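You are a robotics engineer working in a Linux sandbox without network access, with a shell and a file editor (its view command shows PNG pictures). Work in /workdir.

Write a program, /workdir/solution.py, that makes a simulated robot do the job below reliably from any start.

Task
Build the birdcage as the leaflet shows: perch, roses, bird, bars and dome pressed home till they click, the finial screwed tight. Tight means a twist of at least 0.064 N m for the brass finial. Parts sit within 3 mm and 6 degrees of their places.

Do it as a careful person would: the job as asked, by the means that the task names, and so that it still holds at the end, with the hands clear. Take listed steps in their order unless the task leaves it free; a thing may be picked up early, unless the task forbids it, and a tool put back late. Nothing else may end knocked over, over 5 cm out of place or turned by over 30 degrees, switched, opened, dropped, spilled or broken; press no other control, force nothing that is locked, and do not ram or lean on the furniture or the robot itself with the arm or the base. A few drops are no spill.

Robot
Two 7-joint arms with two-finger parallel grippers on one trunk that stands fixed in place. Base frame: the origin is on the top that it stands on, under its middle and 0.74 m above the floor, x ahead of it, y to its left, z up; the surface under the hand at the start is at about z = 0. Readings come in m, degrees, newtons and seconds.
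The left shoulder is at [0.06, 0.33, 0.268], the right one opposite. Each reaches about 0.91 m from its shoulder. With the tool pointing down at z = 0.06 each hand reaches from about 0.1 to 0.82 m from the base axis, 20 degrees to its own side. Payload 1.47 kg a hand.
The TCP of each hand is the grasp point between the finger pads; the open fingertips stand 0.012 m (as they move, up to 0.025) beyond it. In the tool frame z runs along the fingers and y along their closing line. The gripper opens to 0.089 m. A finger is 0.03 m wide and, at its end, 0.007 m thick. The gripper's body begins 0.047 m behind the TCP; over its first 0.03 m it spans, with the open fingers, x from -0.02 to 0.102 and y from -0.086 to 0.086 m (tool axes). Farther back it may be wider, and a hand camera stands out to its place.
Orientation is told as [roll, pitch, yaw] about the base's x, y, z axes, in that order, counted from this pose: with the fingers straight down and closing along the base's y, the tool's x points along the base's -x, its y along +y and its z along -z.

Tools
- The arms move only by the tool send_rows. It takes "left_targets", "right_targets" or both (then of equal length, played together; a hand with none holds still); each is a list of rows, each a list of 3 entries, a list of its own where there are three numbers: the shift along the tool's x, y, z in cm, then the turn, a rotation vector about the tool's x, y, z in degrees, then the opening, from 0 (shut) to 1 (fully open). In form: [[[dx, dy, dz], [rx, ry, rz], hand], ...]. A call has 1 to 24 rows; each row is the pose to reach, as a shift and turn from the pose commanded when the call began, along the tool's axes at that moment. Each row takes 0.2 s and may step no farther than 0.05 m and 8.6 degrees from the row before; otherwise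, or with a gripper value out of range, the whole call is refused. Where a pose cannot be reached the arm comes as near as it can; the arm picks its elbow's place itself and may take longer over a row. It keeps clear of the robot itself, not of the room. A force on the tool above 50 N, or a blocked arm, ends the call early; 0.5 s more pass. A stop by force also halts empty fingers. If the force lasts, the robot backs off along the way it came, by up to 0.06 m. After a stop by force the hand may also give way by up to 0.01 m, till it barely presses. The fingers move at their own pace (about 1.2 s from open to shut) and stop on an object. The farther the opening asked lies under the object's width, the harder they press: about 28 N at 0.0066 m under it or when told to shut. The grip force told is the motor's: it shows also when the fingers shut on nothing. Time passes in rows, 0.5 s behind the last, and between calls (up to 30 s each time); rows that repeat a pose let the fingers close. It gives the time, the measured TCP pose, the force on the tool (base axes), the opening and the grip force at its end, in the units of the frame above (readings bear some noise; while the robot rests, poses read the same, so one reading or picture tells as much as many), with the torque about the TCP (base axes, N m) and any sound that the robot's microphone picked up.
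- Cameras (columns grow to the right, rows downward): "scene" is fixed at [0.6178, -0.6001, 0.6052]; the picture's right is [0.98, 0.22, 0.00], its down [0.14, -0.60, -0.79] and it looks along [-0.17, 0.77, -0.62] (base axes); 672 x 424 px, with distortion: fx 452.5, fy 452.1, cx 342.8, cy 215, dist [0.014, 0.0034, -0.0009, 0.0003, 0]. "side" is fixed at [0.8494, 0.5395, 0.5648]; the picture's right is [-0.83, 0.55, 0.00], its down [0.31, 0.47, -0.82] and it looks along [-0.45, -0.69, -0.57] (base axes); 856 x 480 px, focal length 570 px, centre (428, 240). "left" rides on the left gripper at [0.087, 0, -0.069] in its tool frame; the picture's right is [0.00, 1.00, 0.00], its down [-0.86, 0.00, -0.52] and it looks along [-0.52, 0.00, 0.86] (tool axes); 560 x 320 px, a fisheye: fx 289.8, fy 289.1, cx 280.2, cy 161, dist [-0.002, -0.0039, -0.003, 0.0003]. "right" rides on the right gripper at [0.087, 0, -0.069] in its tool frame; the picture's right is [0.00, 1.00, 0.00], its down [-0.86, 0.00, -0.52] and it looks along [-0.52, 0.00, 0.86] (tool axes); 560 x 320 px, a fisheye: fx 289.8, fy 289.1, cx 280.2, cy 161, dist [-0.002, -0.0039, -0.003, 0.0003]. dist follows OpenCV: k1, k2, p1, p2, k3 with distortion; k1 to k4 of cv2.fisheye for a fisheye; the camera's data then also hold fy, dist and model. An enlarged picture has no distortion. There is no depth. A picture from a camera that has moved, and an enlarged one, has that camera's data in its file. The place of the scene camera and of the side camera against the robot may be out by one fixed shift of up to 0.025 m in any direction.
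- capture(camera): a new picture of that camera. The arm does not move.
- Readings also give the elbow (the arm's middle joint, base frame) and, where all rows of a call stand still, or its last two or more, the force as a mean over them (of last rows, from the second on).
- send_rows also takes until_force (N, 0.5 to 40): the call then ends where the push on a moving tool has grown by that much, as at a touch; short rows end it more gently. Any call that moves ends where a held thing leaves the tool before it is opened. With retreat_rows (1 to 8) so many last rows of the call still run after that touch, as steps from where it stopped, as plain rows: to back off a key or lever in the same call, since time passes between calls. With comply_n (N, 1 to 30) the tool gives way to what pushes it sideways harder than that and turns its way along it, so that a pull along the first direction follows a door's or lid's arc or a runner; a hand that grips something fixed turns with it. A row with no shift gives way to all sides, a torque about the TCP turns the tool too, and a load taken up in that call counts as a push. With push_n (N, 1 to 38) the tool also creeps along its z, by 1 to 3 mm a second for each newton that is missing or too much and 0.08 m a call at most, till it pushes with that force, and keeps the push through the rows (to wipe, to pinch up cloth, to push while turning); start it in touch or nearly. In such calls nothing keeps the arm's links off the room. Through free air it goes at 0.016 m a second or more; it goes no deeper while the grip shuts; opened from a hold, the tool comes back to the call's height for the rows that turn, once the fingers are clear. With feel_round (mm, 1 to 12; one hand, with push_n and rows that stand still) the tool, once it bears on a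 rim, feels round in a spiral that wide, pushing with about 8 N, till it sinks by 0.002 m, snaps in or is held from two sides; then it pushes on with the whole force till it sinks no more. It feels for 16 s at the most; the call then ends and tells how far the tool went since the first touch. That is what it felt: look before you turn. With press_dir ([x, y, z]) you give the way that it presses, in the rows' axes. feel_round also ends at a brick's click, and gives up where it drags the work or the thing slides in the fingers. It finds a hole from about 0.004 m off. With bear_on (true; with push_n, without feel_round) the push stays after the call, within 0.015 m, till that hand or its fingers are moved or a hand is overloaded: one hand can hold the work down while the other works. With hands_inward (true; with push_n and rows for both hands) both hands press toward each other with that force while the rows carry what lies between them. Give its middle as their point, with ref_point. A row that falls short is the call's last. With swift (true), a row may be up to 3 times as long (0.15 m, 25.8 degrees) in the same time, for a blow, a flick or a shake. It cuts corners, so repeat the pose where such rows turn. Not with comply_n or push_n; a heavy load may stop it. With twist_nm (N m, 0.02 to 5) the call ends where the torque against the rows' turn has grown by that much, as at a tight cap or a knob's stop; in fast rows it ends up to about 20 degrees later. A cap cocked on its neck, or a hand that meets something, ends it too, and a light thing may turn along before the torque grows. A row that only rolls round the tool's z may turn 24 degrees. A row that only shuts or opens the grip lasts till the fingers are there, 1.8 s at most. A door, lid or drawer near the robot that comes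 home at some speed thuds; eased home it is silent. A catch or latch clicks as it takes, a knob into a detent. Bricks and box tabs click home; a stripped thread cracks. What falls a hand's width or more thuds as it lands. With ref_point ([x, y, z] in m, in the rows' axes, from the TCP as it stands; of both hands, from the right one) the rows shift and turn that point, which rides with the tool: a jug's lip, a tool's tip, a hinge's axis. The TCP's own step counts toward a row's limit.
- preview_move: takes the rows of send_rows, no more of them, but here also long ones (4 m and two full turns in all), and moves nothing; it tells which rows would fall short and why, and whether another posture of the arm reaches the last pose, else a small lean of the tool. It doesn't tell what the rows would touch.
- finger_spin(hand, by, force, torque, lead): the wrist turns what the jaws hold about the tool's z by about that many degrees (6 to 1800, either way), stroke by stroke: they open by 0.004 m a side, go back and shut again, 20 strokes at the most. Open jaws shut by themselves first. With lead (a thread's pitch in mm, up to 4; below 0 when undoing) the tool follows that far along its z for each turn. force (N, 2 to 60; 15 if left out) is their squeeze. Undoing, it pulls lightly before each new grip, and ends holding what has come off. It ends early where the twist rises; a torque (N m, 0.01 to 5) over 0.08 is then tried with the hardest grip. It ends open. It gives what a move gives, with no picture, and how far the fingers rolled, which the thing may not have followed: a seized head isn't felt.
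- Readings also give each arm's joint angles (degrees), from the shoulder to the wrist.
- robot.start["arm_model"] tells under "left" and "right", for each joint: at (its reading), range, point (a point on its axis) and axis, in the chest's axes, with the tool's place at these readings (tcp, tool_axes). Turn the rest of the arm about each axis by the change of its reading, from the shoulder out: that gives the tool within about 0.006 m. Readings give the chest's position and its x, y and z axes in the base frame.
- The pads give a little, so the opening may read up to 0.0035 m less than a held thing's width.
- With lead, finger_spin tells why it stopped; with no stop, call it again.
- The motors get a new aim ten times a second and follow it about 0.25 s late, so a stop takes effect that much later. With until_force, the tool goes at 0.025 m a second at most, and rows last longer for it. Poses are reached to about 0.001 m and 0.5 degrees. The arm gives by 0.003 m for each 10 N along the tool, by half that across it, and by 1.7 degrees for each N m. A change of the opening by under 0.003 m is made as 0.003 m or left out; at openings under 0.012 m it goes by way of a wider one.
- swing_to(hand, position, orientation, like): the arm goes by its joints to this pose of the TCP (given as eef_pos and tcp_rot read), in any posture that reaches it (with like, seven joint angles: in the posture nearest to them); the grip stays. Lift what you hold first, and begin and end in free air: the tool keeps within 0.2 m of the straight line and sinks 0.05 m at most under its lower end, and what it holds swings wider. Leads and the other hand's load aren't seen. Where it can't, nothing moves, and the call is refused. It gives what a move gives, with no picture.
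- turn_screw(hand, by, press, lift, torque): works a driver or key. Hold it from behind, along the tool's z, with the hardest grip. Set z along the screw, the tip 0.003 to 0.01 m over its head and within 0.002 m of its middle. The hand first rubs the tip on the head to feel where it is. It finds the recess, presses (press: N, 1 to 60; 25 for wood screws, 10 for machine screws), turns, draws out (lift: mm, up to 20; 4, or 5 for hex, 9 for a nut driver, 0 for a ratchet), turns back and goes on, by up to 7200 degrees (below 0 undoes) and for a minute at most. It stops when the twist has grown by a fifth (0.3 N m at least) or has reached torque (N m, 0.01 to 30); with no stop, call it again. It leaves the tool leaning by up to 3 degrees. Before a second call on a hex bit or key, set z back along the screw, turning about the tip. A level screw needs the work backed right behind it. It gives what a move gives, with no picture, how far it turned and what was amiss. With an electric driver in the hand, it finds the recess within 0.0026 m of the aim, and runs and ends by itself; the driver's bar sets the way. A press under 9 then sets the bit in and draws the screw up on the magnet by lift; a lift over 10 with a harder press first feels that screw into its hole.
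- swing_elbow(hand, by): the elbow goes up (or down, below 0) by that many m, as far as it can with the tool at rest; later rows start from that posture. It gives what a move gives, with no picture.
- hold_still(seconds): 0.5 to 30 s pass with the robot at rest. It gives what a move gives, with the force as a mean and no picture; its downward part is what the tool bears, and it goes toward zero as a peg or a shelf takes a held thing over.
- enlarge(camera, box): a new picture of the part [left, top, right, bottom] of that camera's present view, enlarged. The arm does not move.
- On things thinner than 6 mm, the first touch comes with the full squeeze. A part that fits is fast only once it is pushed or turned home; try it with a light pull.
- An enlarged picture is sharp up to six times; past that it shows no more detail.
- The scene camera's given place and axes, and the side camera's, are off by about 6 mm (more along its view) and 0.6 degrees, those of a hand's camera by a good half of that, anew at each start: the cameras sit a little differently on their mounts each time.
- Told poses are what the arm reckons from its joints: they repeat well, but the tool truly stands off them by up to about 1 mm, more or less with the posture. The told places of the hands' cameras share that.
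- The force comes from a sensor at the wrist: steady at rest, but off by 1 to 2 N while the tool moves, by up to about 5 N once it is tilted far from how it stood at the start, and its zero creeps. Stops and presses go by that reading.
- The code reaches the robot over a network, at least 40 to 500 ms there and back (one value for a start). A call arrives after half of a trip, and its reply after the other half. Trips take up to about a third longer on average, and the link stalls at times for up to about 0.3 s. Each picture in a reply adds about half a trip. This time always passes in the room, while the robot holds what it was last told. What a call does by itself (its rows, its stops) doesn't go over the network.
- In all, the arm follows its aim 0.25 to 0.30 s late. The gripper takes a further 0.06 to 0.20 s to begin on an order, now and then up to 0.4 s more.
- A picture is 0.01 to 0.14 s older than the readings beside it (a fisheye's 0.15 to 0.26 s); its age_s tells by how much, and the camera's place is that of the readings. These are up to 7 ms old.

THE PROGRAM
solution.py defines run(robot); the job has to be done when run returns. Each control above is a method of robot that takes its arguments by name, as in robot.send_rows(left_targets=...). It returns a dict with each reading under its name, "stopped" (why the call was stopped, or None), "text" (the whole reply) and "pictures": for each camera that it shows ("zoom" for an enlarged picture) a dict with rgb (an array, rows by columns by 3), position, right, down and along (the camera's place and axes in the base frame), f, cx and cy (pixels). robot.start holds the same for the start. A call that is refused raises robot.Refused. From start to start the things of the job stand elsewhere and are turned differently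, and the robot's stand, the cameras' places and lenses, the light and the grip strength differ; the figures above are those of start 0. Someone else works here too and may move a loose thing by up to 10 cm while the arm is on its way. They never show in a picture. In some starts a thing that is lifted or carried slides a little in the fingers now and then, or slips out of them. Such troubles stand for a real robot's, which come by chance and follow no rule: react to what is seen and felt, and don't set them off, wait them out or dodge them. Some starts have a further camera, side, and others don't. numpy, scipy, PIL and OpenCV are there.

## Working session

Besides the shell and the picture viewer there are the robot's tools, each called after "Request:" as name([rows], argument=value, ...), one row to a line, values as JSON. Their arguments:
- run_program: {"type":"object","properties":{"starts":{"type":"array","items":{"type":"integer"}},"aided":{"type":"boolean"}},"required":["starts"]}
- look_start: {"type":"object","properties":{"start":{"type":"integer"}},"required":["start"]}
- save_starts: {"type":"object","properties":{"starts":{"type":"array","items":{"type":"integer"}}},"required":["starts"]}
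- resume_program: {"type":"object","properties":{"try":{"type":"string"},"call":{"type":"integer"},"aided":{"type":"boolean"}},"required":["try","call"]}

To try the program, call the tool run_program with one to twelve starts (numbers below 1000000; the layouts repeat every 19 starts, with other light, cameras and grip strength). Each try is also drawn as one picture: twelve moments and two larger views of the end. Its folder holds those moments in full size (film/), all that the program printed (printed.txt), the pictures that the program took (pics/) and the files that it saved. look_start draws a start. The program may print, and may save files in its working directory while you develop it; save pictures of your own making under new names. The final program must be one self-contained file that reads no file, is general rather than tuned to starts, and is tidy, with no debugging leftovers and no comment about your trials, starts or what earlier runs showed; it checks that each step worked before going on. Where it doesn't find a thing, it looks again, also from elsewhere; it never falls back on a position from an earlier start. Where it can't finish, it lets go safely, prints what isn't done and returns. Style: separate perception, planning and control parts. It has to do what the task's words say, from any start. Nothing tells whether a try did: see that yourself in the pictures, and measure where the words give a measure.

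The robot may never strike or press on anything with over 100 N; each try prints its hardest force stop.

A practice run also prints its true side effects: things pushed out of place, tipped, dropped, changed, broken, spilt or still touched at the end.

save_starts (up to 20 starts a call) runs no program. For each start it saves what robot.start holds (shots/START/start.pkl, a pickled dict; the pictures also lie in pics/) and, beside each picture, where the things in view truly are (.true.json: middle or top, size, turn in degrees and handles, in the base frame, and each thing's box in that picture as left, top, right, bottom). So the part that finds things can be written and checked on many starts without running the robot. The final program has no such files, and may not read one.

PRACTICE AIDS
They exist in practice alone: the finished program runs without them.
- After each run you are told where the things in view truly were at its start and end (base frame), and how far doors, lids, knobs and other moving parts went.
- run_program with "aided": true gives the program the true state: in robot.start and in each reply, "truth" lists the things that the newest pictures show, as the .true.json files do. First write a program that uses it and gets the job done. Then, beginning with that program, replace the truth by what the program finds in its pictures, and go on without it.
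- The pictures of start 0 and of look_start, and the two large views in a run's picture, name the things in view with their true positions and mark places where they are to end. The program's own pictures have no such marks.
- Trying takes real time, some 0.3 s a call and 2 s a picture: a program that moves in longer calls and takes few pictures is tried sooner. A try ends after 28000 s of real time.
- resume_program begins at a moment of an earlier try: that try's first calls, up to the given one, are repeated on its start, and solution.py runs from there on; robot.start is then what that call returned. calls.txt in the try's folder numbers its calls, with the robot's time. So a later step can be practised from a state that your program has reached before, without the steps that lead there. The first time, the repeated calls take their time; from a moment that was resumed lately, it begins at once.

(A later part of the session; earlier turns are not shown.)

```bash
cd /workdir && cat src/e_planning.py
```

```text
# ======================================================================================================
# Planning, part 1: the arms, the room they have, and the ways to hold each part
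# ======================================================================================================

NO_WAY = float('inf')
GOOD_ENOUGH = 0.25        # a search doesn't go on for a saving as small as this
ROUGH = 45                # the cost of having to move a part before it can be taken properly
STAND_OFF = 45 * MM       # a hand comes in straight along its fingers from this far
EASY_POSTURES = np.radians([(50, 0, -25, 100, 0, 75, 0), (80, 0, -55, 100, 0, 75, 0), (20, 0, 5, 100, 0, 75, 0)])
LINK_RADIUS = 0.05
REARMOST = -0.13          # the x behind which no link goes: the robot stands with its back to a wall


class Arm:
    """The kinematics of one arm; side is 1 for the left one and -1 for the right one."""

    def __init__(self, model, chest, side):
        self.side = side
        self.zero = np.radians(model['at'])
        self.low, self.high = np.radians(model['range']).T + np.radians([[6], [-6]])
        self.points, self.axes = carry(chest, model['point']), np.array(model['axis']) @ chest[:3, :3].T
        self.tool = chest @ pose(axes(model['tool_axes'][2], np.array(model['tool_axes'][0])), model['tcp'])
        self.shoulder = self.points[1]
        self.roll_sense = np.sign(self.axes[6] @ self.tool[:3, 2])

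    def forward(self, joints):
        """The tool's pose, and a point on each joint's axis and that axis."""
        rotation, shift, points, directions = np.eye(3), ORIGIN, np.zeros((7, 3)), np.zeros((7, 3))
        for index, turned in enumerate(joints - self.zero):
            points[index], directions[index] = rotation @ self.points[index] + shift, rotation @ self.axes[index]
            rotation = rotation @ cv2.Rodrigues(self.axes[index] * turned)[0]
            shift = points[index] - rotation @ self.points[index]
        return pose(rotation, shift) @ self.tool, points, directions

    def solve(self, tool, joints, wrap=False):
        """Joint angles near the given ones that reach this pose, or None; with wrap the wrist may roll right round."""
        for _ in range(40):
            reached, points, directions = self.forward(joints)
            error = twist_to(reached, tool) * (1, 1, 1, 0.3, 0.3, 0.3)
            size = np.linalg.norm(error)
            if size < 0.3 * MM:
                return joints if self.low[6] <= joints[6] <= self.high[6] else None
            slopes = np.vstack([np.cross(directions, reached[:3, 3] - points).T, 0.3 * directions.T])
            joints = joints + slopes.T @ np.linalg.solve(slopes @ slopes.T + 1e-4 * np.eye(6), error * min(1, 0.15 / size))
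            roll = (joints[6] + np.pi) % (2 * np.pi) - np.pi if wrap else joints[6]
            joints = np.r_[np.clip(joints, self.low, self.high)[:6], roll]
        return None

    def rolled_towards(self, tool, joints):
        """These joint angles, with the last one set to bring the tool's x axis nearest to that of the pose."""
        wanted = self.forward(joints)[0][:3, :3].T @ tool[:3, 0]
        return np.r_[joints[:6], joints[6] + self.roll_sense * np.radians(bearing(wanted))]

    def balls(self, joints):
        """The centres of balls that together make up the arm's links."""
        tool, points, directions = self.forward(joints)
        shoulder, wrist = points[1] - self.side * 0.085 * directions[1], points[5] + self.side * 0.045 * directions[5]
        corners = [shoulder, points[3], wrist, points[5], backed(tool, 0.2)[:3, 3]]
        return np.vstack([np.linspace(a, b, count) for a, b, count in zip(corners, corners[1:], (6, 6, 2, 3))])

    def strain(self, joints):
        room = np.minimum(joints - self.low, self.high - joints)
        return 0.3 * np.sum((joints - EASY_POSTURES[0]) ** 2 * (1, 1, 1, 1, 1, 1, 0.1)) + np.sum(np.maximum(0.3 - room, 0)) * 5


def box_gap(opening, points, most=0.03):
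    """The least distance, up to most, between the gripper and points that are told in the tool's frame."""
    points = np.column_stack([points[:, 0], np.abs(points[:, 1]), points[:, 2]])
    for low, high in np.delete(gripper_boxes(opening), np.s_[4:8], axis=0):
        near = points[(points[:, 2] > low[2] - most) & (points[:, 2] < high[2] + most) & (points[:, 1] < high[1] + most)]
        outside = np.maximum(np.maximum(low - near, near - high), 0)
        most = min(most, np.sqrt(np.einsum('ij,ij->i', outside, outside).min(initial=1)))
    return most


def crowding(gap, wanted=12 * MM):
    """The cost of passing this near to something."""
    return max(wanted / gap - 1, 0) if gap > wanted / 16 else NO_WAY


class Room:
    """What a hand has to keep clear of: the surfaces, the leaflet, the things and further points."""

    def __init__(self, scene, besides=(), further=()):
        self.scene = scene
        foot, low, high = scene.leaflet
        leaflet = block((0, low, 0), (0, high, LEAFLET_HEIGHT), 6 * MM)
        leaflet[:, 0] = np.polyval(foot, leaflet[:, 1]) - leaflet[:, 2] / LEAFLET_SLOPE
        clouds = [thing.cloud for thing in scene.things(*besides)]
        self.cloud = thinned(np.vstack([leaflet, *clouds, *further]), 2.5 * MM)
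        self.tree = cKDTree(self.cloud)

    def height(self, points):
        """How far the lowest of these points is above the table or the board."""
        return np.min(points[:, 2] - self.scene.surface(points[:, :2]))

    def floor_gap(self, tool, opening):
        return self.height(carry(tool, np.vstack(gripper_solids(opening))))

    def gripper_gap(self, tool, opening):
        local = carry(inverse(tool), self.cloud)
        return box_gap(opening, local[(local[:, 2] < 0.06) & (np.abs(local[:, 1]) < 0.12) & (np.abs(local[:, 0]) < 0.15)])

    def squeeze(self, tool, *openings):
        """The cost of the tightness in which a gripper comes in to a pose and works there with these openings."""
        if min(self.floor_gap(tool, opening) for opening in openings) < 1.2 * MM:
            return NO_WAY
        cost = crowding(min(self.gripper_gap(tool, opening) for opening in openings))
        for distance in (0.02, STAND_OFF) if cost < NO_WAY else ():
            cost = max(cost, crowding(self.gripper_gap(backed(tool, distance), max(openings))))
        return cost

    def gap(self, points, most=0.1):
        return self.tree.query(points, distance_upper_bound=most)[0].min(initial=most)

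    def links_gap(self, arm, joints):
        balls = arm.balls(joints)
        return min(self.gap(balls), self.height(balls), balls[:, 0].min() - REARMOST) - LINK_RADIUS

    def sight_cost(self, point, camera):
        """The cost of the things that stand in the way of looking at a point."""
        way = np.linspace(point, camera, 40)
        return 3 * max(0.0, 1 - self.gap(way[way[:, 2] > point[2] + 0.018]) / 0.012)


@dataclass(frozen=True, eq=False)
class Grasp:
    tool: np.ndarray      # the tool's pose in the frame of the part
    width: float
    cost: float
    fits: bool            # whether the part can be fitted when it is held so
    rough: bool = False   # whether it is only good for moving the part to a free spot


def pinches(point, approach, closing, width, overlaps, offsets=(0,), cost=0.0, fits=False):
    """Grasps with the fingertips so many mm past a point and the fingers' middle so many mm beside it.

    The first overlap and the first offset are the best ones. The camera may be on either side.
    """
    approach = unit(approach)
    across = unit(np.cross(closing, approach))
    for (i, overlap), (j, offset), side in itertools.product(enumerate(overlaps), enumerate(offsets), (1, -1)):
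        centre = (np.array(point) + overlap * approach + offset * across) * MM - fingertips(width * MM) * approach
        yield Grasp(pose(axes(approach, side * across), centre), width * MM, cost + 0.5 * i + 0.4 * j, fits)


def leaning(point, width, overlaps, offsets, leans, cost=0.0):
    """Grasps across a part's z axis from its +x side, leaning by these angles towards its top."""
    return [grasp for lean in leans
            for grasp in pinches(point, turn(Y, -lean) @ -X, Y, width, overlaps, offsets, cost + abs(lean) / 40)]


def rolled(grasps, angles):
    return [replace(grasp, tool=pose(turn(Z, angle)) @ grasp.tool) for grasp in grasps for angle in angles]


TAIL = turn(Y, -32)
GRASPS = {
    perch: [*pinches((0, 0, 37), -Z, Y, 14, (14,), (0, 6), fits=True),
            *leaning((0, 0, 1.4), 18, (6, 3.5), (-6, 0, -11, 6, 11), (0, 15, -15, 30, -30)),
            *leaning((0, 0, -5), 8, (6, 4), (-12,), (0,), cost=2)],
    rose: [*pinches((0, 0, 6), -Z, Y, 31.7, (7, 6), (0, 4, 7, 9), fits=True),
           *(grasp for lean, offsets in ((8, (0, 5, -5, 9)), (16, (5, 9)))
             for grasp in pinches((0, 0, 6), turn(Y, lean) @ -Z, Y, 31.7, (7,), offsets, lean / 8, True)),
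           *pinches((0, 0, 6), -Z, Y, 31.7, (4.3,), (0, 4, 7), 15, True),
           *pinches((0, 0, -6), Z, Y, 3.8, (3.5,), (0, 6, 11))],
    bird: [*pinches((3, 0, 14.5), -Z, Y, 22, (5.5,), (0, -6, 6), fits=True),
           *rolled(leaning((0, 0, -5), 3.8, (7, 4), (-12.3,), (0,)), range(0, 360, 15)),
           *(grasp for side in (1, -1) for lean in (0, 20, -20) for grasp in pinches(
               (20, 0, 20) + 6 * TAIL[:, 0], TAIL @ turn(Z, lean) @ (side * Y), side * TAIL[:, 2], 4, (5,), (-12.5,), 3))],
    bar: [*pinches((0, 0, 96), -Z, Y, 12, (10,), fits=True),
          *(grasp for z, width, outward, cost in ((48, 6, 0, 0), (35, 6, 0, 0.4), (60, 6, 0, 0.8), (70, 6, 0, 1.2),
                                                  (24, 6, 0, 1.2), (2, 10, -9, 4), (96, 12, 9, 4))
            for lean, overlap, offset, extra in ((0, 3.5, outward, 0), (0, 2, outward, 6), (20, 2, -10.5, 5), (-20, 2, 10.5, 5),
                                                 (35, 2.3, -12.6, 5), (-35, 2.3, 12.6, 5))
            for grasp in leaning((0, 0, z), width, (overlap,), (offset,), (lean,), cost + extra))],
    ring: [*pinches((50.6, 0, 4.5), -Z, X, 19.8, (3.5, 2.2), fits=True),
           *rolled([grasp for lean in (0, 30, -30, 60, -60) for grasp in pinches(
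               (52, 0, 4.5), turn(Z, lean) @ -X, Z, 9, (6, 1), (0, 9, -9), abs(lean) / 40)], (0, 15, 30))],
    dome: [*pinches((0, 0, 56), -Z, Y, 22, (5,), (0, 6), fits=True), *pinches((42.5, 0, 0), Z, X, 10.9, (2.5,)),
           *rolled(leaning((40, 0, 24), 3.2, (6,), (0,), (0, 20), cost=2), [22.5])],
    finial: [*pinches((0, 0, 7.5), -Z, Y, 24, (3.5,), fits=True),
             *leaning((0, 0, 7.5), 24, (4,), (0, 8, -8), range(-75, 76, 15))],
}


def rough_grasps(thing):
    """Pinches from all sides in which the pads meet a thing at points that lie about opposite each other."""
    height = thing.middle[2] - thing.cloud[:, 2].min()
    for yaw, lean in itertools.product(range(0, 360, 15), (0, 15, -15, 30, -30, 45, 60)):
        frame = pose(turn(Z, yaw) @ turn(Y, lean) @ FINGERS_DOWN, thing.middle)
        cloud, rise = carry(inverse(frame), thing.cloud), frame[2, 0]
        offsets = np.arange(cloud[:, 0].min() - 9 * MM, cloud[:, 0].max() + 12 * MM, 6 * MM)
        for offset, clearance in itertools.product(offsets, (1.6 * MM, 6 * MM, 13 * MM)):
            tips = (height - clearance + offset * rise - 16 * MM * abs(rise)) / -frame[2, 2]
            pinched = cloud[(np.abs(cloud[:, 0] - offset) < 15 * MM) & (cloud[:, 2] < tips)]
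            if len(pinched) < 10:
                continue
            low, high = pinched[:, 1].min(), pinched[:, 1].max()
            touches = np.array([pinched[np.abs(pinched[:, 1] - side) < 0.5 * MM].mean(0) for side in (low, high)])
            askew = np.linalg.norm((touches[1] - touches[0])[::2]) / (high - low + 4 * MM)
            inside = min(tips - touches[:, 2].max(), 15 * MM - np.abs(touches[:, 0] - offset).max())
            if high - low < 0.07 and askew < 0.4 and inside > 1.5 * MM:
                tool = frame @ pose(position=(offset, (low + high) / 2, tips - fingertips(high - low)))
                cost = ROUGH + 15 * askew + 15 * MM / inside + 100 * abs(touches[:, 0].mean())
                cost += 20 * (thing.kind is rose and high - low < 0.027)      # its petals hold only across the rim
                yield Grasp(inverse(thing.place) @ tool, round(high - low, 3), cost, False, True)


# ======================================================================================================
# Planning, part 2: choosing hands, grasps, places and routes
# ======================================================================================================

@dataclass
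class Pick:
    hand: 'Hand'
    grasp: Grasp
    tool: np.ndarray
    opening: float        # of the fingers while they come in


def cheapest(options, *further):
    """The least cost among (cost, option) pairs and its option, or None. Further costs are added as they are needed."""
    queue = [(cost, index, 0, option) for index, (cost, option) in enumerate(options) if cost < NO_WAY]
    heapq.heapify(queue)
    while queue:
        cost, index, done, option = heapq.heappop(queue)
        if done == len(further):
            return cost + done * GOOD_ENOUGH, option
        cost += further[done](option) - GOOD_ENOUGH
        if cost < NO_WAY:
            heapq.heappush(queue, (cost, index, done + 1, option))
    return NO_WAY, None


def tilt_cost(tool):
    return (angle_between(tool[:3, 2], -Z) / 30) ** 2


def camera_aimed(hand, point, distance, along, fingers):
    """The tool pose at which a hand's camera looks along a direction at a point, with the fingers to one side."""
    down = axes(along, fingers)[:, 0]
    return pose(axes(along, np.cross(down, along)), point - distance * unit(along)) @ inverse(hand.eye)


@functools.lru_cache(maxsize=None)
def meeting_spots(side):
    """Costs and poses for a handover: z points from the giver to the taker, x halfway between their fingers."""
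    return [(5 * height + (abs(yaw) + abs(lean)) / 60, pose(turn(Z, yaw) @ turn(Y, lean) @ axes(-side * Y, -Z), (0.46, 0, height)))
            for height, yaw, lean in itertools.product((0.1, 0.17, 0.28), (0, 30, -30), (0, -25))]


class Planner:
    def __init__(self, scene, hands):
        self.scene, self.hands = scene, hands
        self.in_vain = []     # the poses from which parts were to be taken and were not

    def other(self, hand):
        return self.hands[self.hands[0] is hand]

    def rest(self, hand):
        side = hand.arm.side
        return fingers_down((0.42, self.scene.board[0][1, 3] + 0.42 * side, 0.3), 120 * side)

    def room_for(self, hand):
        """The room that a hand has, with the other one where it now is."""
        other = self.other(hand)
        links = other.arm.balls(other.joints)[6:, None] + ellipsoid(ORIGIN, LINK_RADIUS, count=60)
        further = [links.reshape(-1, 3), carry(other.pose, np.vstack(gripper_solids(other.opening)))]
        if other.load:
            further.append(carry(other.pose, other.load.cloud))
< truncated lines 274-297 >
...lf.scene, [thing]), thing.middle
        options = [(2 * rise + (0 if unlike is None else 3 * max(0, heading(yaw) @ -unlike[:3, 0] - 0.2)),
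                    fingers_down((*point[:2], thing.cloud[:, 2].max() + rise), yaw))
                   for rise in (0.11, 0.16, 0.23) for yaw in range(0, 360, 30)]
        return cheapest(options, lambda tool: room.sight_cost(point, (tool @ hand.eye)[:3, 3]),
                        lambda tool: crowding(room.gripper_gap(tool, hand.opening), 0.03),
                        lambda tool: self.posture(hand, tool, room)[0])[1]

    def seating(self, hand, kind, grip, goal, width):
        """The cost of fitting a part that has the pose grip in a hand, and the tool's pose for it."""
        room, tools = Room(self.scene, [plinth]), [place @ inverse(grip) for place in kind.alike(goal)]
        clearance = carry(tools[0], np.vstack(gripper_solids(width)))[:, 2].min() - PLINTH_TOP
        return cheapest([(tilt_cost(tool) + crowding(clearance + kind.peg - kind.entry, 6 * MM), tool) for tool in tools],
                        lambda tool: room.squeeze(tool, width + 6 * MM), lambda tool: self.stance(hand, tool, room, goal[:3, 3]))

    def picking(self, thing, sequel):
        """The least cost of picking a thing up and going on from there, and the Pick for it."""
        best = self.best_pick(thing, thing.kind.alike(thing.place), GRASPS[thing.kind], sequel)
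        if best[0] > ROUGH + 15 and thing.kind not in (bar, ring, dome):
            return min(best, self.best_pick(thing, [thing.place], rough_grasps(thing), lambda *_: 0), key=lambda pair: pair[0])
        return best

    def best_pick(self, thing, places, grasps, sequel):
        room, options = Room(self.scene, [thing]), []
        for place, grasp in itertools.product(places, grasps):
            tool = place @ grasp.tool
            if tool[2, 2] < -0.3:
                cost = grasp.cost + tilt_cost(tool) + 8 * tool[2, 1] ** 2 + (0 if grasp.fits else 12)
                cost += 4 * sum(np.linalg.norm(twist_to(tried, tool) / spread(10, 25)) < 1 for tried in self.in_vain)
                options += [(cost + extra + max(0, -8 * hand.arm.side * tool[1, 3]),
                             Pick(hand, grasp, tool, round(grasp.width + 2 * slack * MM, 4)))
                            for hand in self.hands for slack, extra in ((6, 0), (4, 0.5), (2.5, 1.5))]
        return cheapest(options, lambda pick: room.squeeze(pick.tool, pick.grasp.width, pick.opening),
                        lambda pick: self.stance(pick.hand, pick.tool, room, thing.middle),
                        lambda pick: sequel(pick.hand, pick.grasp))

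    def sequel(self, kind, goal):
        """A function that tells the cost of getting a part to its goal once a hand holds it by a grasp."""
        @functools.lru_cache(maxsize=None)
        def cost_of(hand, grasp):
            grip = inverse(grasp.tool)
            if grasp.fits:
                return self.seating(hand, kind, grip, goal, grasp.width)[0]
            cost = self.handover(hand, kind, grip, grasp.width)[0] / 3
            return cost if cost < NO_WAY else 20 + self.setting_down(hand, kind, grip, grasp.width)[0]

        return cost_of

    def choosing(self, kind, sequel):
        """Of the loose things of a kind, the one that is in the way or else easiest to take, and the Pick for it if there is one."""
        things = self.scene.of_kind(kind)
        in_the_way = [thing for thing in things if thing.score > SURE and self.scene.on_plinth(thing.cloud[:, :2]).any()]
        picks = [(*self.picking(thing, sequel), thing) for thing in in_the_way or things]
        _, pick, thing = min(picks, default=(NO_WAY, None, None),
                             key=lambda option: min(option[0], 99) - 5 * option[2].score + 50 * (option[2].score < SURE))
        return thing, pick

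    def still_good(self, pick, tool, thing):
        """Whether a Pick can be made with the tool at this pose in place of the planned one."""
        return (np.linalg.norm(twist_to(pick.tool, tool) / spread(8, 16)) < 1
                and Room(self.scene, [thing]).squeeze(shifted(tool, 1.5 * MM * Z), pick.grasp.width, pick.opening) < NO_WAY)

    def withdrawal(self, hand):
        """Two poses for a hand that has just grasped something: back along its fingers or else aside, and up till it is free."""
        room, rises = Room(self.scene), np.linspace(0.01, 0.13, 13)
        ways = [-STAND_OFF * hand.aim[:3, 2]] + [length * (heading(yaw) + 0.2 * Z) for length in (0.006, 0.015, 0.04, 0.09)
                                                 for yaw in range(0, 360, 15)]

        def gaps(shifts):
            return np.array([self.gap_at(hand, shifted(hand.aim, shift), room) for shift in shifts])

        def rubbing(way):
            path = [*np.linspace(6 * MM * unit(way), way, int(np.linalg.norm(way) / (4 * MM))), *(way + np.outer(rises, Z))]
            return np.sum(np.maximum(1 - gaps(path) / (3 * MM), 0))

        _, way = cheapest([(min(index, 1), way) for index, way in enumerate(ways)], rubbing)
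        rise = max(rises[gaps(way + np.outer(rises - 0.01, Z)) < 8 * MM], default=0)
        return shifted(hand.aim, way), shifted(hand.aim, way + rise * Z)

    def sighting(self, hand, tool):
        """Two poses from which a hand's camera sees the cage from different sides, the last being the given one."""
        room = Room(self.scene)
        pivot = pose(position=carry(tool, hand.load.place[:3, 3]))
        options = [(abs(abs(roll) - 90) / 30 + 30 * lift, shifted(pivot, lift * Z) @ pose(turn(Z, roll)) @ inverse(pivot) @ tool)
                   for roll in (90, -90, 60, -60, 120, -120) for lift in (0, 0.03, 0.07)]
        _, other = cheapest(options, lambda post: crowding(self.gap_at(hand, post, room), 0.02) + self.posture(hand, post, room)[0])
        return [other, tool]

    def handover(self, giver, kind, grip, opening):
        """The cost of handing a part over, and the giver's pose for it and the other hand's Pick."""
        taker, room, options = self.other(giver), Room(self.scene), []
        giver_cloud = np.vstack(gripper_solids(opening))
        for place, grasp in itertools.product(kind.alike(grip, 45), [grasp for grasp in GRASPS[kind] if grasp.fits]):
            local, spread_to = place @ grasp.tool, round(grasp.width + 12 * MM, 4)
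            cramp = crowding(box_gap(spread_to, carry(inverse(local), giver_cloud), 6 * MM), 6 * MM)
            if cramp < NO_WAY:
                meeting = inverse(pose(axes(Z - local[:3, 2], Z + local[:3, 2] + X / 100), place[:3, 3]))
                for cost, spot in meeting_spots(giver.arm.side):
                    options.append((grasp.cost + cramp + cost, (spot @ meeting, Pick(taker, grasp, spot @ meeting @ local, spread_to))))
        return cheapest(options, lambda option: crowding(room.gap(carry(option[0] @ grip, kind.shape.cloud)), 0.03),
                        lambda option: room.squeeze(option[0], opening + 12 * MM) + room.squeeze(option[1].tool, option[1].opening),
                        lambda option: self.stance(giver, option[0], room) + self.stance(taker, option[1].tool, room))

    def free_spots(self, room, count=6):
        """The places on the board that lie farthest from everything."""
        spots = cells_of(TABLE)[::5, ::5].reshape(-1, 2)
        spots = spots[(self.scene.beyond_board(spots) < -0.04) & (np.abs(spots[:, 1]) < 0.3)]
        free = room.tree.query(np.insert(spots, 2, 0.03, axis=1))[0] + 0.1 * spots[:, 0]
        for _ in range(count):
            spot = spots[np.argmax(free)]
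            free[np.linalg.norm(spots - spot, axis=1) < 0.08] = 0
            yield np.r_[spot, BOARD_HEIGHT]

    def setting_down(self, hand, kind, grip, opening):
        """The cost of setting a part down in a free spot, as handily as may be, and its pose there."""
        room, options = Room(self.scene), []
        for spot, (rank, (up, lift)) in itertools.product(self.free_spots(room), enumerate(kind.rests)):
            rest = resting(kind, up, 0)
            for place in kind.alike(rest) if lift == 0 else ():
                for yaw in range(0, 360, 30) if (place @ inverse(grip))[2, 2] < -0.3 and abs(up[2]) < 1 else (0,):
                    there = pose(turn(Z, yaw), spot) @ place
                    options.append((9 * rank + tilt_cost(there @ inverse(grip)), there))

        def regrasp_cost(place):
            return NO_WAY if self.best_pick(Thing(kind, place), kind.alike(place), GRASPS[kind], lambda *_: 0)[1] is None else 0

        return cheapest(options, lambda place: room.squeeze(shifted(place @ inverse(grip), 4 * MM * Z), opening, opening + 8 * MM),
                        lambda place: self.stance(hand, place @ inverse(grip), room), regrasp_cost)

    def lowering(self, hand):
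        """A pose over a free spot from which a hand can go straight down till its load touches."""
        room, centred = Room(self.scene), pose(position=-hand.load.middle * (1, 1, 0))
        options = [(rank + abs(yaw - 130) / 100, fingers_down(spot + 0.2 * Z, yaw * hand.arm.side) @ centred)
                   for rank, spot in enumerate(self.free_spots(room)) for yaw in range(-50, 310, 30)]
        return cheapest(options, lambda tool: room.squeeze(shifted(tool, -0.17 * Z), hand.opening + 10 * MM),
                        lambda tool: self.posture(hand, tool, room)[0] + self.stance(hand, shifted(tool, -0.17 * Z), room))[1]

    def tamping(self, hand, thing):
        """The pose at which a hand's shut fingers bear on the top of a fitted thing."""
        over = fingers_down((thing.kind.shape.cloud[:, 2].max() + fingertips(0)) * Z, 0)
        return self.seating(hand, thing.kind, inverse(over), thing.place, 0)[1]

    def gauging(self, hand):
        """A point, three poses in which a hand shows the foot of its load there, and the other hand's pose to see it."""
        room, watcher, side = Room(self.scene), self.other(hand), hand.arm.side
        foot = carry(hand.load.place, -hand.load.kind.peg / 2 * Z)
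        options = []
        for x, y, height, yaw in itertools.product((0.47, 0.52, 0.42), (0, 0.08, -0.08), (0.09, 0.15, 0.24, 0.3), (0, 20, -20)):
            point, lean = np.array([x, y, height]), turn(Z, yaw) @ turn(X, -25 * side)
            shown = [pose(lean @ turn(Z, side * roll) @ FINGERS_DOWN, point) @ pose(position=-foot[2] * Z) for roll in (40, 140, 240)]
            options.append((4 * height + 3 * abs(y) + abs(yaw) / 60,
                            (point, shown, camera_aimed(watcher, point, 0.2, lean @ (side * Y), Z))))

        def view_cost(option):
            point, along = option[0], (option[2] @ watcher.eye)[:3, 2]
            behind = np.linspace(point - 0.2 * along, point + along * (point[2] - BOARD_HEIGHT) / -along[2], 50)
            return min(crowding(room.gap(behind), 0.025), 2) + crowding(room.gap(point[None]), 0.04)

        def poses(option):
            return [(watcher, option[2])] + [(hand, tool) for tool in option[1]]

        return cheapest(options, view_cost,
                        lambda option: sum(crowding(room.gripper_gap(tool, who.opening), 0.025) for who, tool in poses(option)),
                        lambda option: sum(self.posture(who, tool, room)[0] for who, tool in poses(option)) / 2)[1]

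    def gap_at(self, hand, tool, room):
        """The least gap round a hand and its load at a pose."""
        gaps = [room.gripper_gap(tool, hand.opening), room.floor_gap(tool, hand.opening)]
        if hand.load:
            cloud = carry(tool, hand.load.cloud)
            gaps += [room.gap(cloud, 0.03), room.height(cloud)]
        return min(gaps)

    def passable(self, hand, start, end, room):
        """Whether the arm, the gripper and the load keep clear of everything on a swing between two postures.

        The tool may go as even turns of the joints take it, in a straight line, or anywhere between the two.
        """
        count = int(np.abs((end - start) * (3, 3, 3, 3, 2, 2, 1)).max() / 0.1) + 2
        first, last = (hand.arm.forward(joints)[0][:3, 3] for joints in (start, end))
        for joints, straight in zip(np.linspace(start, end, count), np.linspace(first, last, count)):
            tool = hand.arm.forward(joints)[0]
            aside = straight - tool[:3, 3]
            shifts = np.linspace(ORIGIN, aside, int(np.linalg.norm(aside) / 0.02 + 1.8))
            margin = 15 * MM + 0.1 * min(np.linalg.norm(straight - first), np.linalg.norm(straight - last), 0.1)
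            if room.links_gap(hand.arm, joints) < MM or any(self.gap_at(hand, shifted(tool, shift), room) < margin
                                                            for shift in shifts):
                return False
        return True

    def lifts(self, hand, tool, room):
        """The heights above a pose to and from which a hand can go straight."""
        least = min(self.gap_at(hand, tool, room), 8 * MM) - MM
        free = itertools.takewhile(lambda lift: self.gap_at(hand, shifted(tool, lift * Z), room) > least,
                                   np.arange(17) * 15 * MM)
        return list(free)[::3]

    def routes(self, hand, tool):
        """Ways to a pose: a pose straight above the hand, one above the aim, and a posture for that.

        The lowest way comes first. Where the robot doesn't take that it may go round about, so the highest ones follow.
        """
        room, here = self.room_for(hand), hand.aim
        starts = {rise: hand.arm.solve(shifted(here, rise * Z), hand.joints) for rise in self.lifts(hand, here, room)}
        ends = {drop: self.posture(hand, shifted(tool, drop * Z), room)[1] for drop in self.lifts(hand, tool, room)}
        pairs = sorted(itertools.product(starts, ends), key=sum)

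        def free(pairs):
            for rise, drop in pairs:
                start, end = starts[rise], ends[drop]
                if start is not None and end is not None and self.passable(hand, start, end, room):
                    yield shifted(here, rise * Z), shifted(tool, drop * Z), end

        return itertools.chain(itertools.islice(free(pairs), 1), itertools.islice(free(reversed(pairs)), 7))

    def way_out(self, hand):
        """A pose nearby that a hemmed-in hand reaches by going straight, best along its fingers; None if it has room."""
        room, here = self.room_for(hand), hand.pose

        def tightness(tool):
            joints = hand.arm.solve(tool, hand.joints)
            gap = -0.02 if joints is None else min(self.gap_at(hand, tool, room), room.links_gap(hand.arm, joints) + 0.01)
            return max(1 - gap / 0.02, 0) ** 2

        ways = [-here[:3, 2], Z] + [unit(heading(yaw) + rise * Z) for rise in (1, 0.1) for yaw in range(0, 360, 30)]
        return None if tightness(here) == 0 else cheapest(
            [(0.5 * min(index, 1), shifted(here, STAND_OFF * way)) for index, way in enumerate(ways)],
            lambda tool: sum(tightness(between(here, tool, share)) for share in np.linspace(0.1, 1, 10)))[1]
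```

```bash
cd /workdir && cat src/f_control.py
```

```text
# ======================================================================================================
# Control: moving, feeling and looking with one hand
# ======================================================================================================

NOMINAL_EYE = pose(axes((-0.517, 0, 0.856), Y), (0.087, 0, -0.068))
LEAST_GRIP_STEP = 3.05 * MM


class Mishap(Exception):
    """A step didn't work out."""


class Loss(Mishap):
    """A part has left the fingers."""


class BadGrip(Mishap):
    """A part is of no use the way it sits in the fingers."""


class Link:
    """The robot, its latest readings and what it has heard."""

    def __init__(self, robot):
        self.robot, self.readings, self.clicked = robot, robot.start, False

    def call(self, name, **arguments):
        try:
            reply = getattr(self.robot, name)(**arguments)
        except self.robot.Refused as refusal:
            raise Mishap(f'{name} was refused: {refusal}') from refusal
        if 'left_eef_pos' in reply:
            self.readings = reply
        self.clicked |= any(line.startswith('heard') and ('snap' in line or 'click' in line)
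                            for line in reply['text'].splitlines())
        return reply


class Hand:
    def __init__(self, link, name):
        self.link, self.name = link, name
        start = link.robot.start
        chest = pose(np.array(start['chest axes']).T, start['chest position'])
        self.arm = Arm(start['arm_model'][name], chest, 1 if name == 'left' else -1)
        self.aim = self.pose          # the pose last commanded, which the rows count from
        self.asked = self.opening     # the opening last commanded
        self.eye = NOMINAL_EYE        # the camera's pose in the tool's frame
        self.calibrated = False
        self.lens = self.cast = None
        self.load = None              # the thing in the fingers, with its place told in the tool's frame
        self.held_by = None           # the grasp that holds it
        self.idle_force, self.idle_torque = np.zeros(3), 0.0

    def reading(self, name):
        return self.link.readings[f'{self.name}_{name}']

    @property
    def pose(self):
        turned = Rotation.from_euler('xyz', self.reading('tcp_rot'), degrees=True).as_matrix()
        return pose(turned @ FINGERS_DOWN, self.reading('eef_pos'))

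    @property
    def joints(self):
        return np.radians(self.reading('joint angles'))

    @property
    def opening(self):
        return round(max(self.reading('grip_width'), 0), 3)

    @property
    def push(self):
        """The force on the tool beyond that in free air."""
        return self.reading('ft_force') - self.idle_force

    def holds(self):
        return self.reading('grip_width') > self.asked + 1.2 * MM

    def check_load(self):
        if self.load and not self.holds():
            lost, self.load = self.load, None
            raise Loss(f'the {lost.kind.name} slipped out of the fingers')

    def send(self, poses, **options):
        rows = []
        for target in poses:
            twist = twist_to(np.eye(4), inverse(self.aim) @ target)
            rows.append([(100 * twist[:3]).tolist(), np.degrees(twist[3:]).tolist(), min(float(self.asked / FULL_OPENING), 1)])
        return self.link.call('send_rows', **{f'{self.name}_targets': rows}, **options)

    def move(self, target, step=0.025, rest=0, **stop):
        """Goes straight to a pose. With a stop (until_force or twist_nm) it tells whether that ended the move."""
        twist = twist_to(self.aim, target)
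        if np.abs(twist).max() < 1e-6 and not rest:
            return False
        count = int(max(np.linalg.norm(twist[:3]) / step, np.degrees(np.linalg.norm(twist[3:])) / 6)) + 1
        poses = [between(self.aim, target, (index + 1) / count) for index in range(count)] + [target] * rest
        for first in range(0, len(poses), 24):
            rows = poses[first:first + 24]
            stopped = self.send(rows, **stop)['stopped']
            if stopped:
                way = rows[-1][:3, 3] - self.aim[:3, 3]
                share = (self.pose[:3, 3] - self.aim[:3, 3]) @ way / (way @ way + 1e-12)
                self.aim = between(self.aim, rows[-1], share) if 'until_force' in stop else self.pose
                self.check_load()
                if not stop:
                    raise Mishap(f'the {self.name} hand was stopped: {stopped}')
                return True
            self.aim = rows[-1]
        self.check_load()
        return False

    def shift(self, shift, **options):
        return self.move(shifted(self.aim, shift), **options)

    def swing(self, tool, joints):
        """Goes to a pose by the joints, and tells whether the robot took the order."""
        if np.abs(twist_to(self.aim, tool)).max() < 1e-6:
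            return True
        angles = Rotation.from_matrix(tool[:3, :3] @ FINGERS_DOWN).as_euler('xyz', degrees=True)
        try:
            stopped = self.link.call('swing_to', hand=self.name, position=tool[:3, 3].tolist(),
                                     orientation=angles.tolist(), like=np.degrees(joints).tolist())['stopped']
        except Mishap as refusal:
            note('refused', refusal)
            return False
        self.aim = self.pose if stopped else tool
        self.check_load()
        if stopped:
            raise Mishap(f'the {self.name} arm was stopped: {stopped}')
        return True

    def tare(self):
        self.idle_force, self.idle_torque = np.array(self.reading('ft_force')), self.reading('ft_torque')[2]

    def grip(self, opening):
        """Sets the opening, and waits for fingers that have not yet got there or met something."""
        self.asked = float(np.clip(opening, 0, FULL_OPENING))
        self.send([self.aim])
        if self.opening < self.asked - 2 * MM or self.holds() and self.reading('gripper_force') < 2:
            note('grip waits', self.asked, self.reading('grip_width'), self.reading('gripper_force'))
            self.link.call('hold_still', seconds=0.7)

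    def grip_lightly(self, first):
        """Closes to an opening and then on till it presses with some 16 N.

        Fingers that barely touch a thing hunt and may overshoot, so a small step is made from clear of it.
        """
        asked = first
        while asked > first - 15 * MM:
            self.grip(asked)
            force = self.reading('gripper_force')
            note('grasp', asked, self.reading('grip_width'), force, self.push)
            if force > 13 and self.holds():
                break
            step = max(17.5 - force, 4) / 4.2 * MM
            if step < LEAST_GRIP_STEP:
                self.grip(max(self.opening + 2 * MM, asked + LEAST_GRIP_STEP))
            asked -= step

    def grasp(self, kind, grasp):
        """Makes a grasp where the hand is; a light one on a rose's paper petals."""
        opening = self.asked
        if kind is rose and grasp.width > 6 * MM:
            self.grip_lightly(grasp.width + (2 if grasp.rough else -4.7) * MM)
        else:
            self.grip(0)
            note('grasp', 0, self.reading('grip_width'), self.reading('gripper_force'), self.push)
        if not self.holds() or not grasp.rough and abs(self.opening - grasp.width) > max(3.5 * MM, 0.18 * grasp.width):
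            self.grip(opening)
            raise Mishap(f'the fingers did not close on the {kind.name}')
        planned = inverse(self.pose) @ self.aim
        centred = shifted(planned, -carry(planned, fingertips(grasp.width) * Z)[1] * Y)
        self.load, self.held_by = Thing(kind, centred @ inverse(grasp.tool)), grasp

    def let_go(self, slack):
        self.load = None
        self.grip(self.opening + 2 * slack)

    def leave(self, slack, distance=STAND_OFF):
        """Lets go and backs off along the fingers."""
        self.let_go(slack)
        self.move(backed(self.aim, distance), step=0.01)

    def press(self, most_force, lowest):
        """Pushes straight down, step by step, till a click, a force or a height."""
        line = self.pose
        inward = unit((self.arm.shoulder - line[:3, 3]) * (1, 1, 0))
        for _ in range(45):
            if self.link.clicked or self.push[2] > most_force or self.pose[2, 3] < lowest:
                break
            # Under load the arm yields away from its shoulder; each step makes up for that.
            step = 0.6 * twist_to(self.pose, line)
            step[:3] += 0.15 * MM * self.push + 0.5 * MM * inward * (self.push[2] > 2)
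            step[2] = -MM
            self.move(twisted(self.aim, step, self.aim[:3, 3]), rest=1)
            note('press', self.push, twist_to(line, self.pose) * np.r_[[1000] * 3, [57.3] * 3])
        self.relax()

    def relax(self):
        self.move(self.pose, step=2 * MM)

    def roll(self, angle, axis, **stop):
        """Turns the tool clockwise, seen from above, about an upright axis. Tells whether a stop ended that."""
        count = int(abs(angle) / 100) + 1
        return any(self.move(twisted(self.aim, np.r_[ORIGIN, -np.radians(angle / count) * Z], axis), **stop) for _ in range(count))

    def roll_back(self, angle, axis):
        """Turns the tool about an upright axis till the wrist stands this far before the middle of its range."""
        self.roll(-angle - self.arm.roll_sense * np.degrees(self.joints[6]), axis)

    def tighten(self, axis, torque):
        """Turns in small steps, and tells whether two of them running met this torque."""
        met = 0
        for _ in range(30):
            self.roll(2.5, axis)
            met = met + 1 if self.reading('ft_torque')[2] - self.idle_torque > torque else 0
            note('tighten', str(self.reading('ft_torque')), self.push, self.pose[:3, 3])
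            if met == 2:
                break
        return met == 2

    def view(self, reply):
        data = next(iter(reply['pictures'].values()))
        if self.cast is None:
            self.cast = board_hue(data['rgb'])
        picture = Picture(data, board_hue(data['rgb'], self.cast))
        view = View(picture, self.pose @ self.eye, np.zeros(picture.size[::-1], np.uint8))
        return view.behind(gripper_solids(self.opening)[:8], self.pose, (0.5 if self.calibrated else 6) * MM)

    def look(self):
        """The whole picture of this hand's camera, taken once the arms are at rest."""
        self.link.call('hold_still', seconds=0.5)
        view = self.view(self.link.call('capture', camera=self.name))
        self.lens = view.picture
        return view

    def enlarge(self, centre, half):
        half = np.clip(half, self.lens.size[0] / 12, self.lens.size[1] / 2 - 1)
        centre = np.clip(centre, half, self.lens.size - half)
        return self.view(self.link.call('enlarge', camera=self.name, box=np.r_[centre - half, centre + half].tolist()))

    def look_at(self, point, size):
        """An enlarged picture of what lies round a point, taken once the arms are at rest."""
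        self.link.call('hold_still', seconds=0.5)
        local = carry(inverse(self.pose @ self.eye), point)
        return self.enlarge(self.lens.project(local[None])[0], self.lens.focal[0] * size / 2 / np.linalg.norm(local))
```

```bash
cd /workdir && cat dev/t66.py | head -40; for f in runs/0{3,4,5}*/printed.txt; do awk -v F=$f '/handover/ {h=1; n=0} h && /grasp/ && n<3 {print F, substr($0,1,140); n++} /gauge|step|route/ {if(h&&n>0){h=0}}' $f; done | grep -v "grasp 0 " | head -70; sed -n 270,300p src/e_planning.py
```

```text
exec(open("/workdir/dev/off.py").read())
import re
for f in sorted(glob.glob('/workdir/runs/0[345]*_start*/log.txt')):
    L=open(f,errors='ignore').read().splitlines()
    for i,l in enumerate(L):
        m=re.search(r' handover .*\[(\d+)\]$',l)
        if not m: continue
        nxt=L[i+1:i+8]; g=[x for x in nxt if re.search(r' grasp 0\.0[23]',x)]
        if not g: continue
        try: st=pickle.load(open(f[:-7]+f'n{m[1]}.pkl','rb'))['state']
        except Exception as e: print(f,e); continue
        T={h:tool_of(st['readings'],h) for h in ('left','right')}
        gi=[h for h,(d,_,load,_) in zip(('left','right'),st['hands']) if load][0]; ta='left' if gi=='right' else 'right'
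        a=angle_between(T[gi][:3,1],T[ta][:3,1]); 
        push=[np.array(re.search(r'\[(.*)\]',x)[1].split(),float) for x in g]
        print(f.split('/')[3],'closing axes',round(min(a,180-a)),'z axes',round(angle_between(T[gi][:3,2],T[ta][:3,2])),'lateral',[round(float(p@T[ta][:3,1]),1) for p in push],'axial',[round(float(p@T[ta][:3,2]),1) for p in push],'CRACK' if any('crack' in x for x in nxt) else '')
        links = other.arm.balls(other.joints)[6:, None] + ellipsoid(ORIGIN, LINK_RADIUS, count=60)
        further = [links.reshape(-1, 3), carry(other.pose, np.vstack(gripper_solids(other.opening)))]
        if other.load:
            further.append(carry(other.pose, other.load.cloud))
        return Room(self.scene, further=further)

    def posture(self, hand, tool, room):
        """The cost of reaching a pose and the joint angles for it."""
        best = NO_WAY, None
        for easy in EASY_POSTURES:
            joints = hand.arm.solve(tool, hand.arm.rolled_towards(tool, easy), wrap=True)
            if joints is not None:
                cramp = crowding(room.links_gap(hand.arm, joints), 15 * MM)
                best = min(best, (hand.arm.strain(joints) + cramp, joints), key=lambda pair: pair[0])
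                if cramp == 0:
                    break
        return best

    def stance(self, hand, tool, room, watched=None):
        """The cost of the posture in which a hand comes in to a pose, with a point in sight."""
        strain, joints = self.posture(hand, backed(tool, STAND_OFF), room)
        if joints is None or hand.arm.solve(tool, joints) is None:
            return NO_WAY
        return strain + (0 if watched is None else room.sight_cost(watched, (backed(tool, STAND_OFF) @ hand.eye)[:3, 3]))

    def viewpoint(self, hand, thing, unlike=None):
        """A pose from which a hand's camera sees a thing well, from another side than from the pose unlike."""
        room, point = Room(self.scene, [thing]), thing.middle
        options = [(2 * rise + (0 if unlike is None else 3 * max(0, heading(yaw) @ -unlike[:3, 0] - 0.2)),
                    fingers_down((*point[:2], thing.cloud[:, 2].max() + rise), yaw))
                   for rise in (0.11, 0.16, 0.23) for yaw in range(0, 360, 30)]
```

```bash
cd /workdir && cat src/b_shapes.py
```

```text
# ======================================================================================================
# Shapes: unions of convex solids, each given by points on its surface. A part's origin is the middle of
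# the face with which it bears on its seat, and its z axis points up when it is fitted.
# ======================================================================================================

class Shape:
    """solids make the outline; each of the rings is a centre and the radii of level circles that show there."""

    def __init__(self, solids, rings=(), known_by_rings=False):
        self.solids = [np.asarray(solid) * MM for solid in solids]
        self.rings = [(np.array(centre) * MM, np.array(radii) * MM) for centre, *radii in rings]
        self.known_by_rings = known_by_rings
        points = np.vstack(self.solids)
        self.middle = (points.min(0) + points.max(0)) / 2
        self.radius = np.linalg.norm(points - self.middle, axis=1).max()
        self.cloud = thinned(points, 2 * MM)
        self.outlined = lambda points: True

    def partly(self, outlined):
        """This shape, outlined only at the points that pass a test."""
        part = copy.copy(self)
        part.outlined = outlined
        return part


def thinned(points, spacing):
    return points[np.unique(np.round(points / spacing), axis=0, return_index=True)[1]]


def circle(radius, height, count=48):
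    angles = np.linspace(0, 2 * np.pi, count, endpoint=False)
    return np.column_stack([radius * np.cos(angles), radius * np.sin(angles), np.full(count, height)])


def lathe(*profile, count=48):
    """A convex solid of revolution through these (height, radius) pairs."""
    heights, radii = np.array(profile, float).T
    levels = np.union1d(heights, np.arange(heights[0], heights[-1], 4))
    return np.vstack([circle(np.interp(z, heights, radii), z, count) for z in levels])


def ellipsoid(centre, radii, pitch=0, count=500):
    heights = np.linspace(-1, 1, count)
    angles = np.arange(count) * np.pi * (3 - np.sqrt(5))
    widths = np.sqrt(1 - heights ** 2)
    ball = np.column_stack([widths * np.cos(angles), widths * np.sin(angles), heights])
    return (ball * radii) @ turn(Y, pitch).T + centre


def rod(start, end, radius, end_radius=None):
    along = np.subtract(end, start)
    profile = (0, radius), (np.linalg.norm(along), radius if end_radius is None else end_radius)
    return carry(pose(axes(along, Y), start), lathe(*profile, count=16))


def block(low, high, spacing):
    """Points on the faces of a box."""
    ticks = [np.linspace(a, b, int(abs(b - a) / spacing) + 2) for a, b in zip(low, high)]
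    points = np.stack(np.meshgrid(*ticks), axis=-1).reshape(-1, 3)
    return points[np.any((points == low) | (points == high), axis=1)]


def annulus(inner, outer, bottom, top, pieces=24):
    edges = [circle(radius, z, 4 * pieces) for radius in (inner, outer) for z in (bottom, top)]
    return [np.vstack([np.roll(edge, -4 * piece, 0)[:5] for edge in edges]) for piece in range(pieces)]


def spun(points, angles):
    return [np.asarray(points) @ turn(Z, angle).T for angle in angles]


# The plinth's x axis points to the side on which the roses stand.
BAR_ANGLES = 22.5 + 45 * np.arange(8)
BAR_HOLES = spun([52, 0, 0], BAR_ANGLES)
ROSE_HOLES = [np.array([19.9, side * 21, 0]) for side in (-1, 1)]

PLINTH_BODY = [np.vstack([lathe((-17, 63), (-4, 63), (0, 60.5), count=96)] + [circle(r, 0) for r in range(5, 60, 5)])]
PLINTH_HOLES = ([(ORIGIN, 4.15, 5.55)] + [(hole, 2.2, 3.65) for hole in ROSE_HOLES]
                + [(hole, 3.1, 4.55) for hole in BAR_HOLES])
PLINTH = Shape(PLINTH_BODY)
PERCH = Shape([lathe((-10, 2.9), (-8.9, 3.95), (0, 3.95)), lathe((0, 9), (2.8, 9), (6.5, 5)),
               lathe((6.5, 5), (16.4, 6.75), (29.5, 5)), lathe((29.5, 5), (33.5, 7), (40, 7), (41, 6.1))])
ROSE = Shape([lathe((-9, 1.1), (-7.9, 1.9), (0, 1.9)), lathe((0, 4.8), (1, 5)),
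              lathe((1.5, 14), (3, 15.3), (8, 13), (13, 5))])
BIRD = Shape([lathe((-9, 1.1), (-7.9, 1.9), (0, 1.9)), lathe((0, 5), (3, 5)),
              ellipsoid((0, 0, 12.2), (17.4, 10.8, 11)), ellipsoid((-12.3, 0, 24.2), (7.45, 7.45, 7.45)),
              rod((-18, 0, 24.2), (-24.7, 0, 24.2), 2, 0.2), ellipsoid((20, 0, 20), (11.9, 5.9, 2.2), -32)]
             + [ellipsoid((3.4, side * 8.3, 14.5), (11.5, 3, 5.2), -14) for side in (-1, 1)])
BAR = Shape([lathe((-10, 2), (-9, 2.95), (0, 2.95)), lathe((0, 5), (3.7, 5), (6.5, 3.2)), lathe((6.5, 3), (88, 3)),
             lathe((88, 3), (93, 6), (99.3, 6), (100, 5.3)), lathe((100, 2.95), (107, 2.95), (110, 1.5))])
RING = Shape(annulus(43, 61, 0, 9), [((0, 0, 9), 43.3), ((0, 0, 9), 60.5)]
             + [(hole + (0, 0, 9), 3.4) for hole in BAR_HOLES], True)
OVERTURNED = pose(turn(X, 180), 2 * RING.middle)      # the ring in its own room, with its other face up
RIB = [(45 * np.cos(angle), 0, 3.3 + 45 * np.sin(angle)) for angle in np.radians(np.linspace(0, 78, 7))]
DOME = Shape(annulus(40, 42.8, -7, 0) + annulus(40, 48, 0, 3.2)
             + [piece for ends in zip(RIB, RIB[1:]) for piece in spun(rod(*ends, 1.6), BAR_ANGLES)]
             + [lathe((45, 11), (61, 11), (62, 10)), lathe((62, 3), (70, 3), (71, 2.2))],
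             [((0, 0, 3.2), 40), ((0, 0, 62), 10), ((0, 0, 71), 2.2)])
FINIAL = Shape([lathe((0, 9.3), (3, 12), (12, 12), (22, 3)), lathe((22, 3), (27, 1))])
STAND = Shape([lathe((-14, 9), (0, 6.5))], [(ORIGIN, 6.5)])


@dataclass(frozen=True, eq=False)
class Kind:
    name: str
    shape: Shape
    colour: str
    count: int
    period: int          # the turn about its z axis after which it looks the same; 0 for a round thing
    rests: tuple         # the ways it may rest, the handiest first: (what is up in its own frame, mm above the surface)
    peg: float = 0.0     # how far it reaches into its seat
    entry: float = 4.5 * MM      # the depth from which on it is surely in the seat and not on its rim
    force: float = 30.0          # the most newtons with which it is pressed home

    def alike(self, place, step=15):
        """All the poses that can't be told from this one."""
        if not self.period:
            place = pose(axes(place[:3, 2], Z + X / 20), place[:3, 3])
        return [place @ pose(turn(Z, angle)) for angle in range(0, 360, self.period or step)]


plinth = Kind('plinth', PLINTH, 'mint', 1, 0, ((Z, 0),))
ring = Kind('ring', RING, 'mint', 1, 45, ((Z, 0), (Z, 8)), 10 * MM, force=8)
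dome = Kind('dome', DOME, 'white', 1, 45, ((Z, 0), ((0.78, 0, -0.63), 0)), 7 * MM, 3.2 * MM)
bird = Kind('bird', BIRD, 'blue', 1, 360,
            (*(((-0.07, side * 0.94, tilt), 0) for tilt in (-0.35, 0.35) for side in (-1, 1)), (Z, 5)), 9 * MM)
rose = Kind('rose', ROSE, 'mauve green', 2, 0,
            ((Z, 0), ((0.65, 0, 0.76), 0), (Z, 5), ((0.53, 0, -0.85), 0), (-Z, 0)), 9 * MM, 3.5 * MM, 14)
finial = Kind('finial', FINIAL, 'brass', 1, 0, ((Z, 0), ((0.79, 0, -0.61), 0), (X, 0)), 9 * MM)
perch = Kind('perch', PERCH, 'wood', 1, 0, (((1, 0, -0.055), 0),), 10 * MM)
bar = Kind('bar', BAR, 'white', 8, 0, ((X, 0),), 10 * MM)
stand = Kind('stand', STAND, 'wood', 24, 0, ((Z, 0),))

# What each part is fitted to, in the plinth's frame.
HOLES = Shape(PLINTH_BODY, PLINTH_HOLES, True)
HOSTS = {perch: HOLES, rose: HOLES, bird: HOLES, bar: HOLES,
         ring: Shape([solid / MM + hole for hole in BAR_HOLES for solid in BAR.solids[2:]]),
         dome: Shape(annulus(43, 61, 100, 109), [(hole + (0, 0, 109), 3.4) for hole in BAR_HOLES], True),
         finial: Shape([solid / MM + (0, 0, 109) for solid in DOME.solids], [((0, 0, 171), 10), ((0, 0, 180), 2.2)])}

BOARD_HEIGHT, PLINTH_TOP = 11 * MM, 28 * MM
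LEAFLET_HEIGHT, LEAFLET_SLOPE = 0.27, 1.45
FULL_OPENING = 0.0888


@dataclass(eq=False)
class Thing:
    kind: Kind
    place: np.ndarray
    score: float = 0.0

    @property
    def middle(self):
        return carry(self.place, self.kind.shape.middle)

    @property
    def cloud(self):
        return carry(self.place, self.kind.shape.cloud)


def fingertips(opening):
    """How far the fingertips stand beyond the tool's centre point; the fingers swing on 55 mm links."""
    return np.sqrt(0.055 ** 2 - (opening / 2 - 0.0089) ** 2) - 0.03


@functools.lru_cache(maxsize=None)
def gripper_boxes(opening):
    """The lowest and highest corners of boxes, in the tool's frame, that together hold the gripper."""
    tip, pad = fingertips(opening) / MM, opening / 2 / MM
    knuckle, knuckle_height = (np.interp(opening, (0, 0.03, FULL_OPENING), at) for at in ((55, 69, 89), (-25, -34, -54)))
    side = [((-16, pad, tip - 42), (16, pad + 6.5, tip)), ((-10, pad, tip - 50), (10, pad + 13.5, tip - 9)),
            ((-16, pad, -80), (16, pad + 30, tip - 42)), ((-17, pad, -95), (17, knuckle, knuckle_height))]
    other_side = [((low[0], -high[1], low[2]), (high[0], -low[1], high[2])) for low, high in side]
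    body = [((-24, -54, -80), (32, 54, -45)), ((-41, -54, -190), (41, 54, -80)), ((-59, -19, -123), (-30, 19, -79)),
            ((30, -16, -130), (80, 16, -85)), ((74, -16, -105), (112, 16, -64))]
    return np.array(side + other_side + body) * MM


@functools.lru_cache(maxsize=None)
def gripper_solids(opening):
    return [block(low, high, 6 * MM) for low, high in gripper_boxes(opening)]
```

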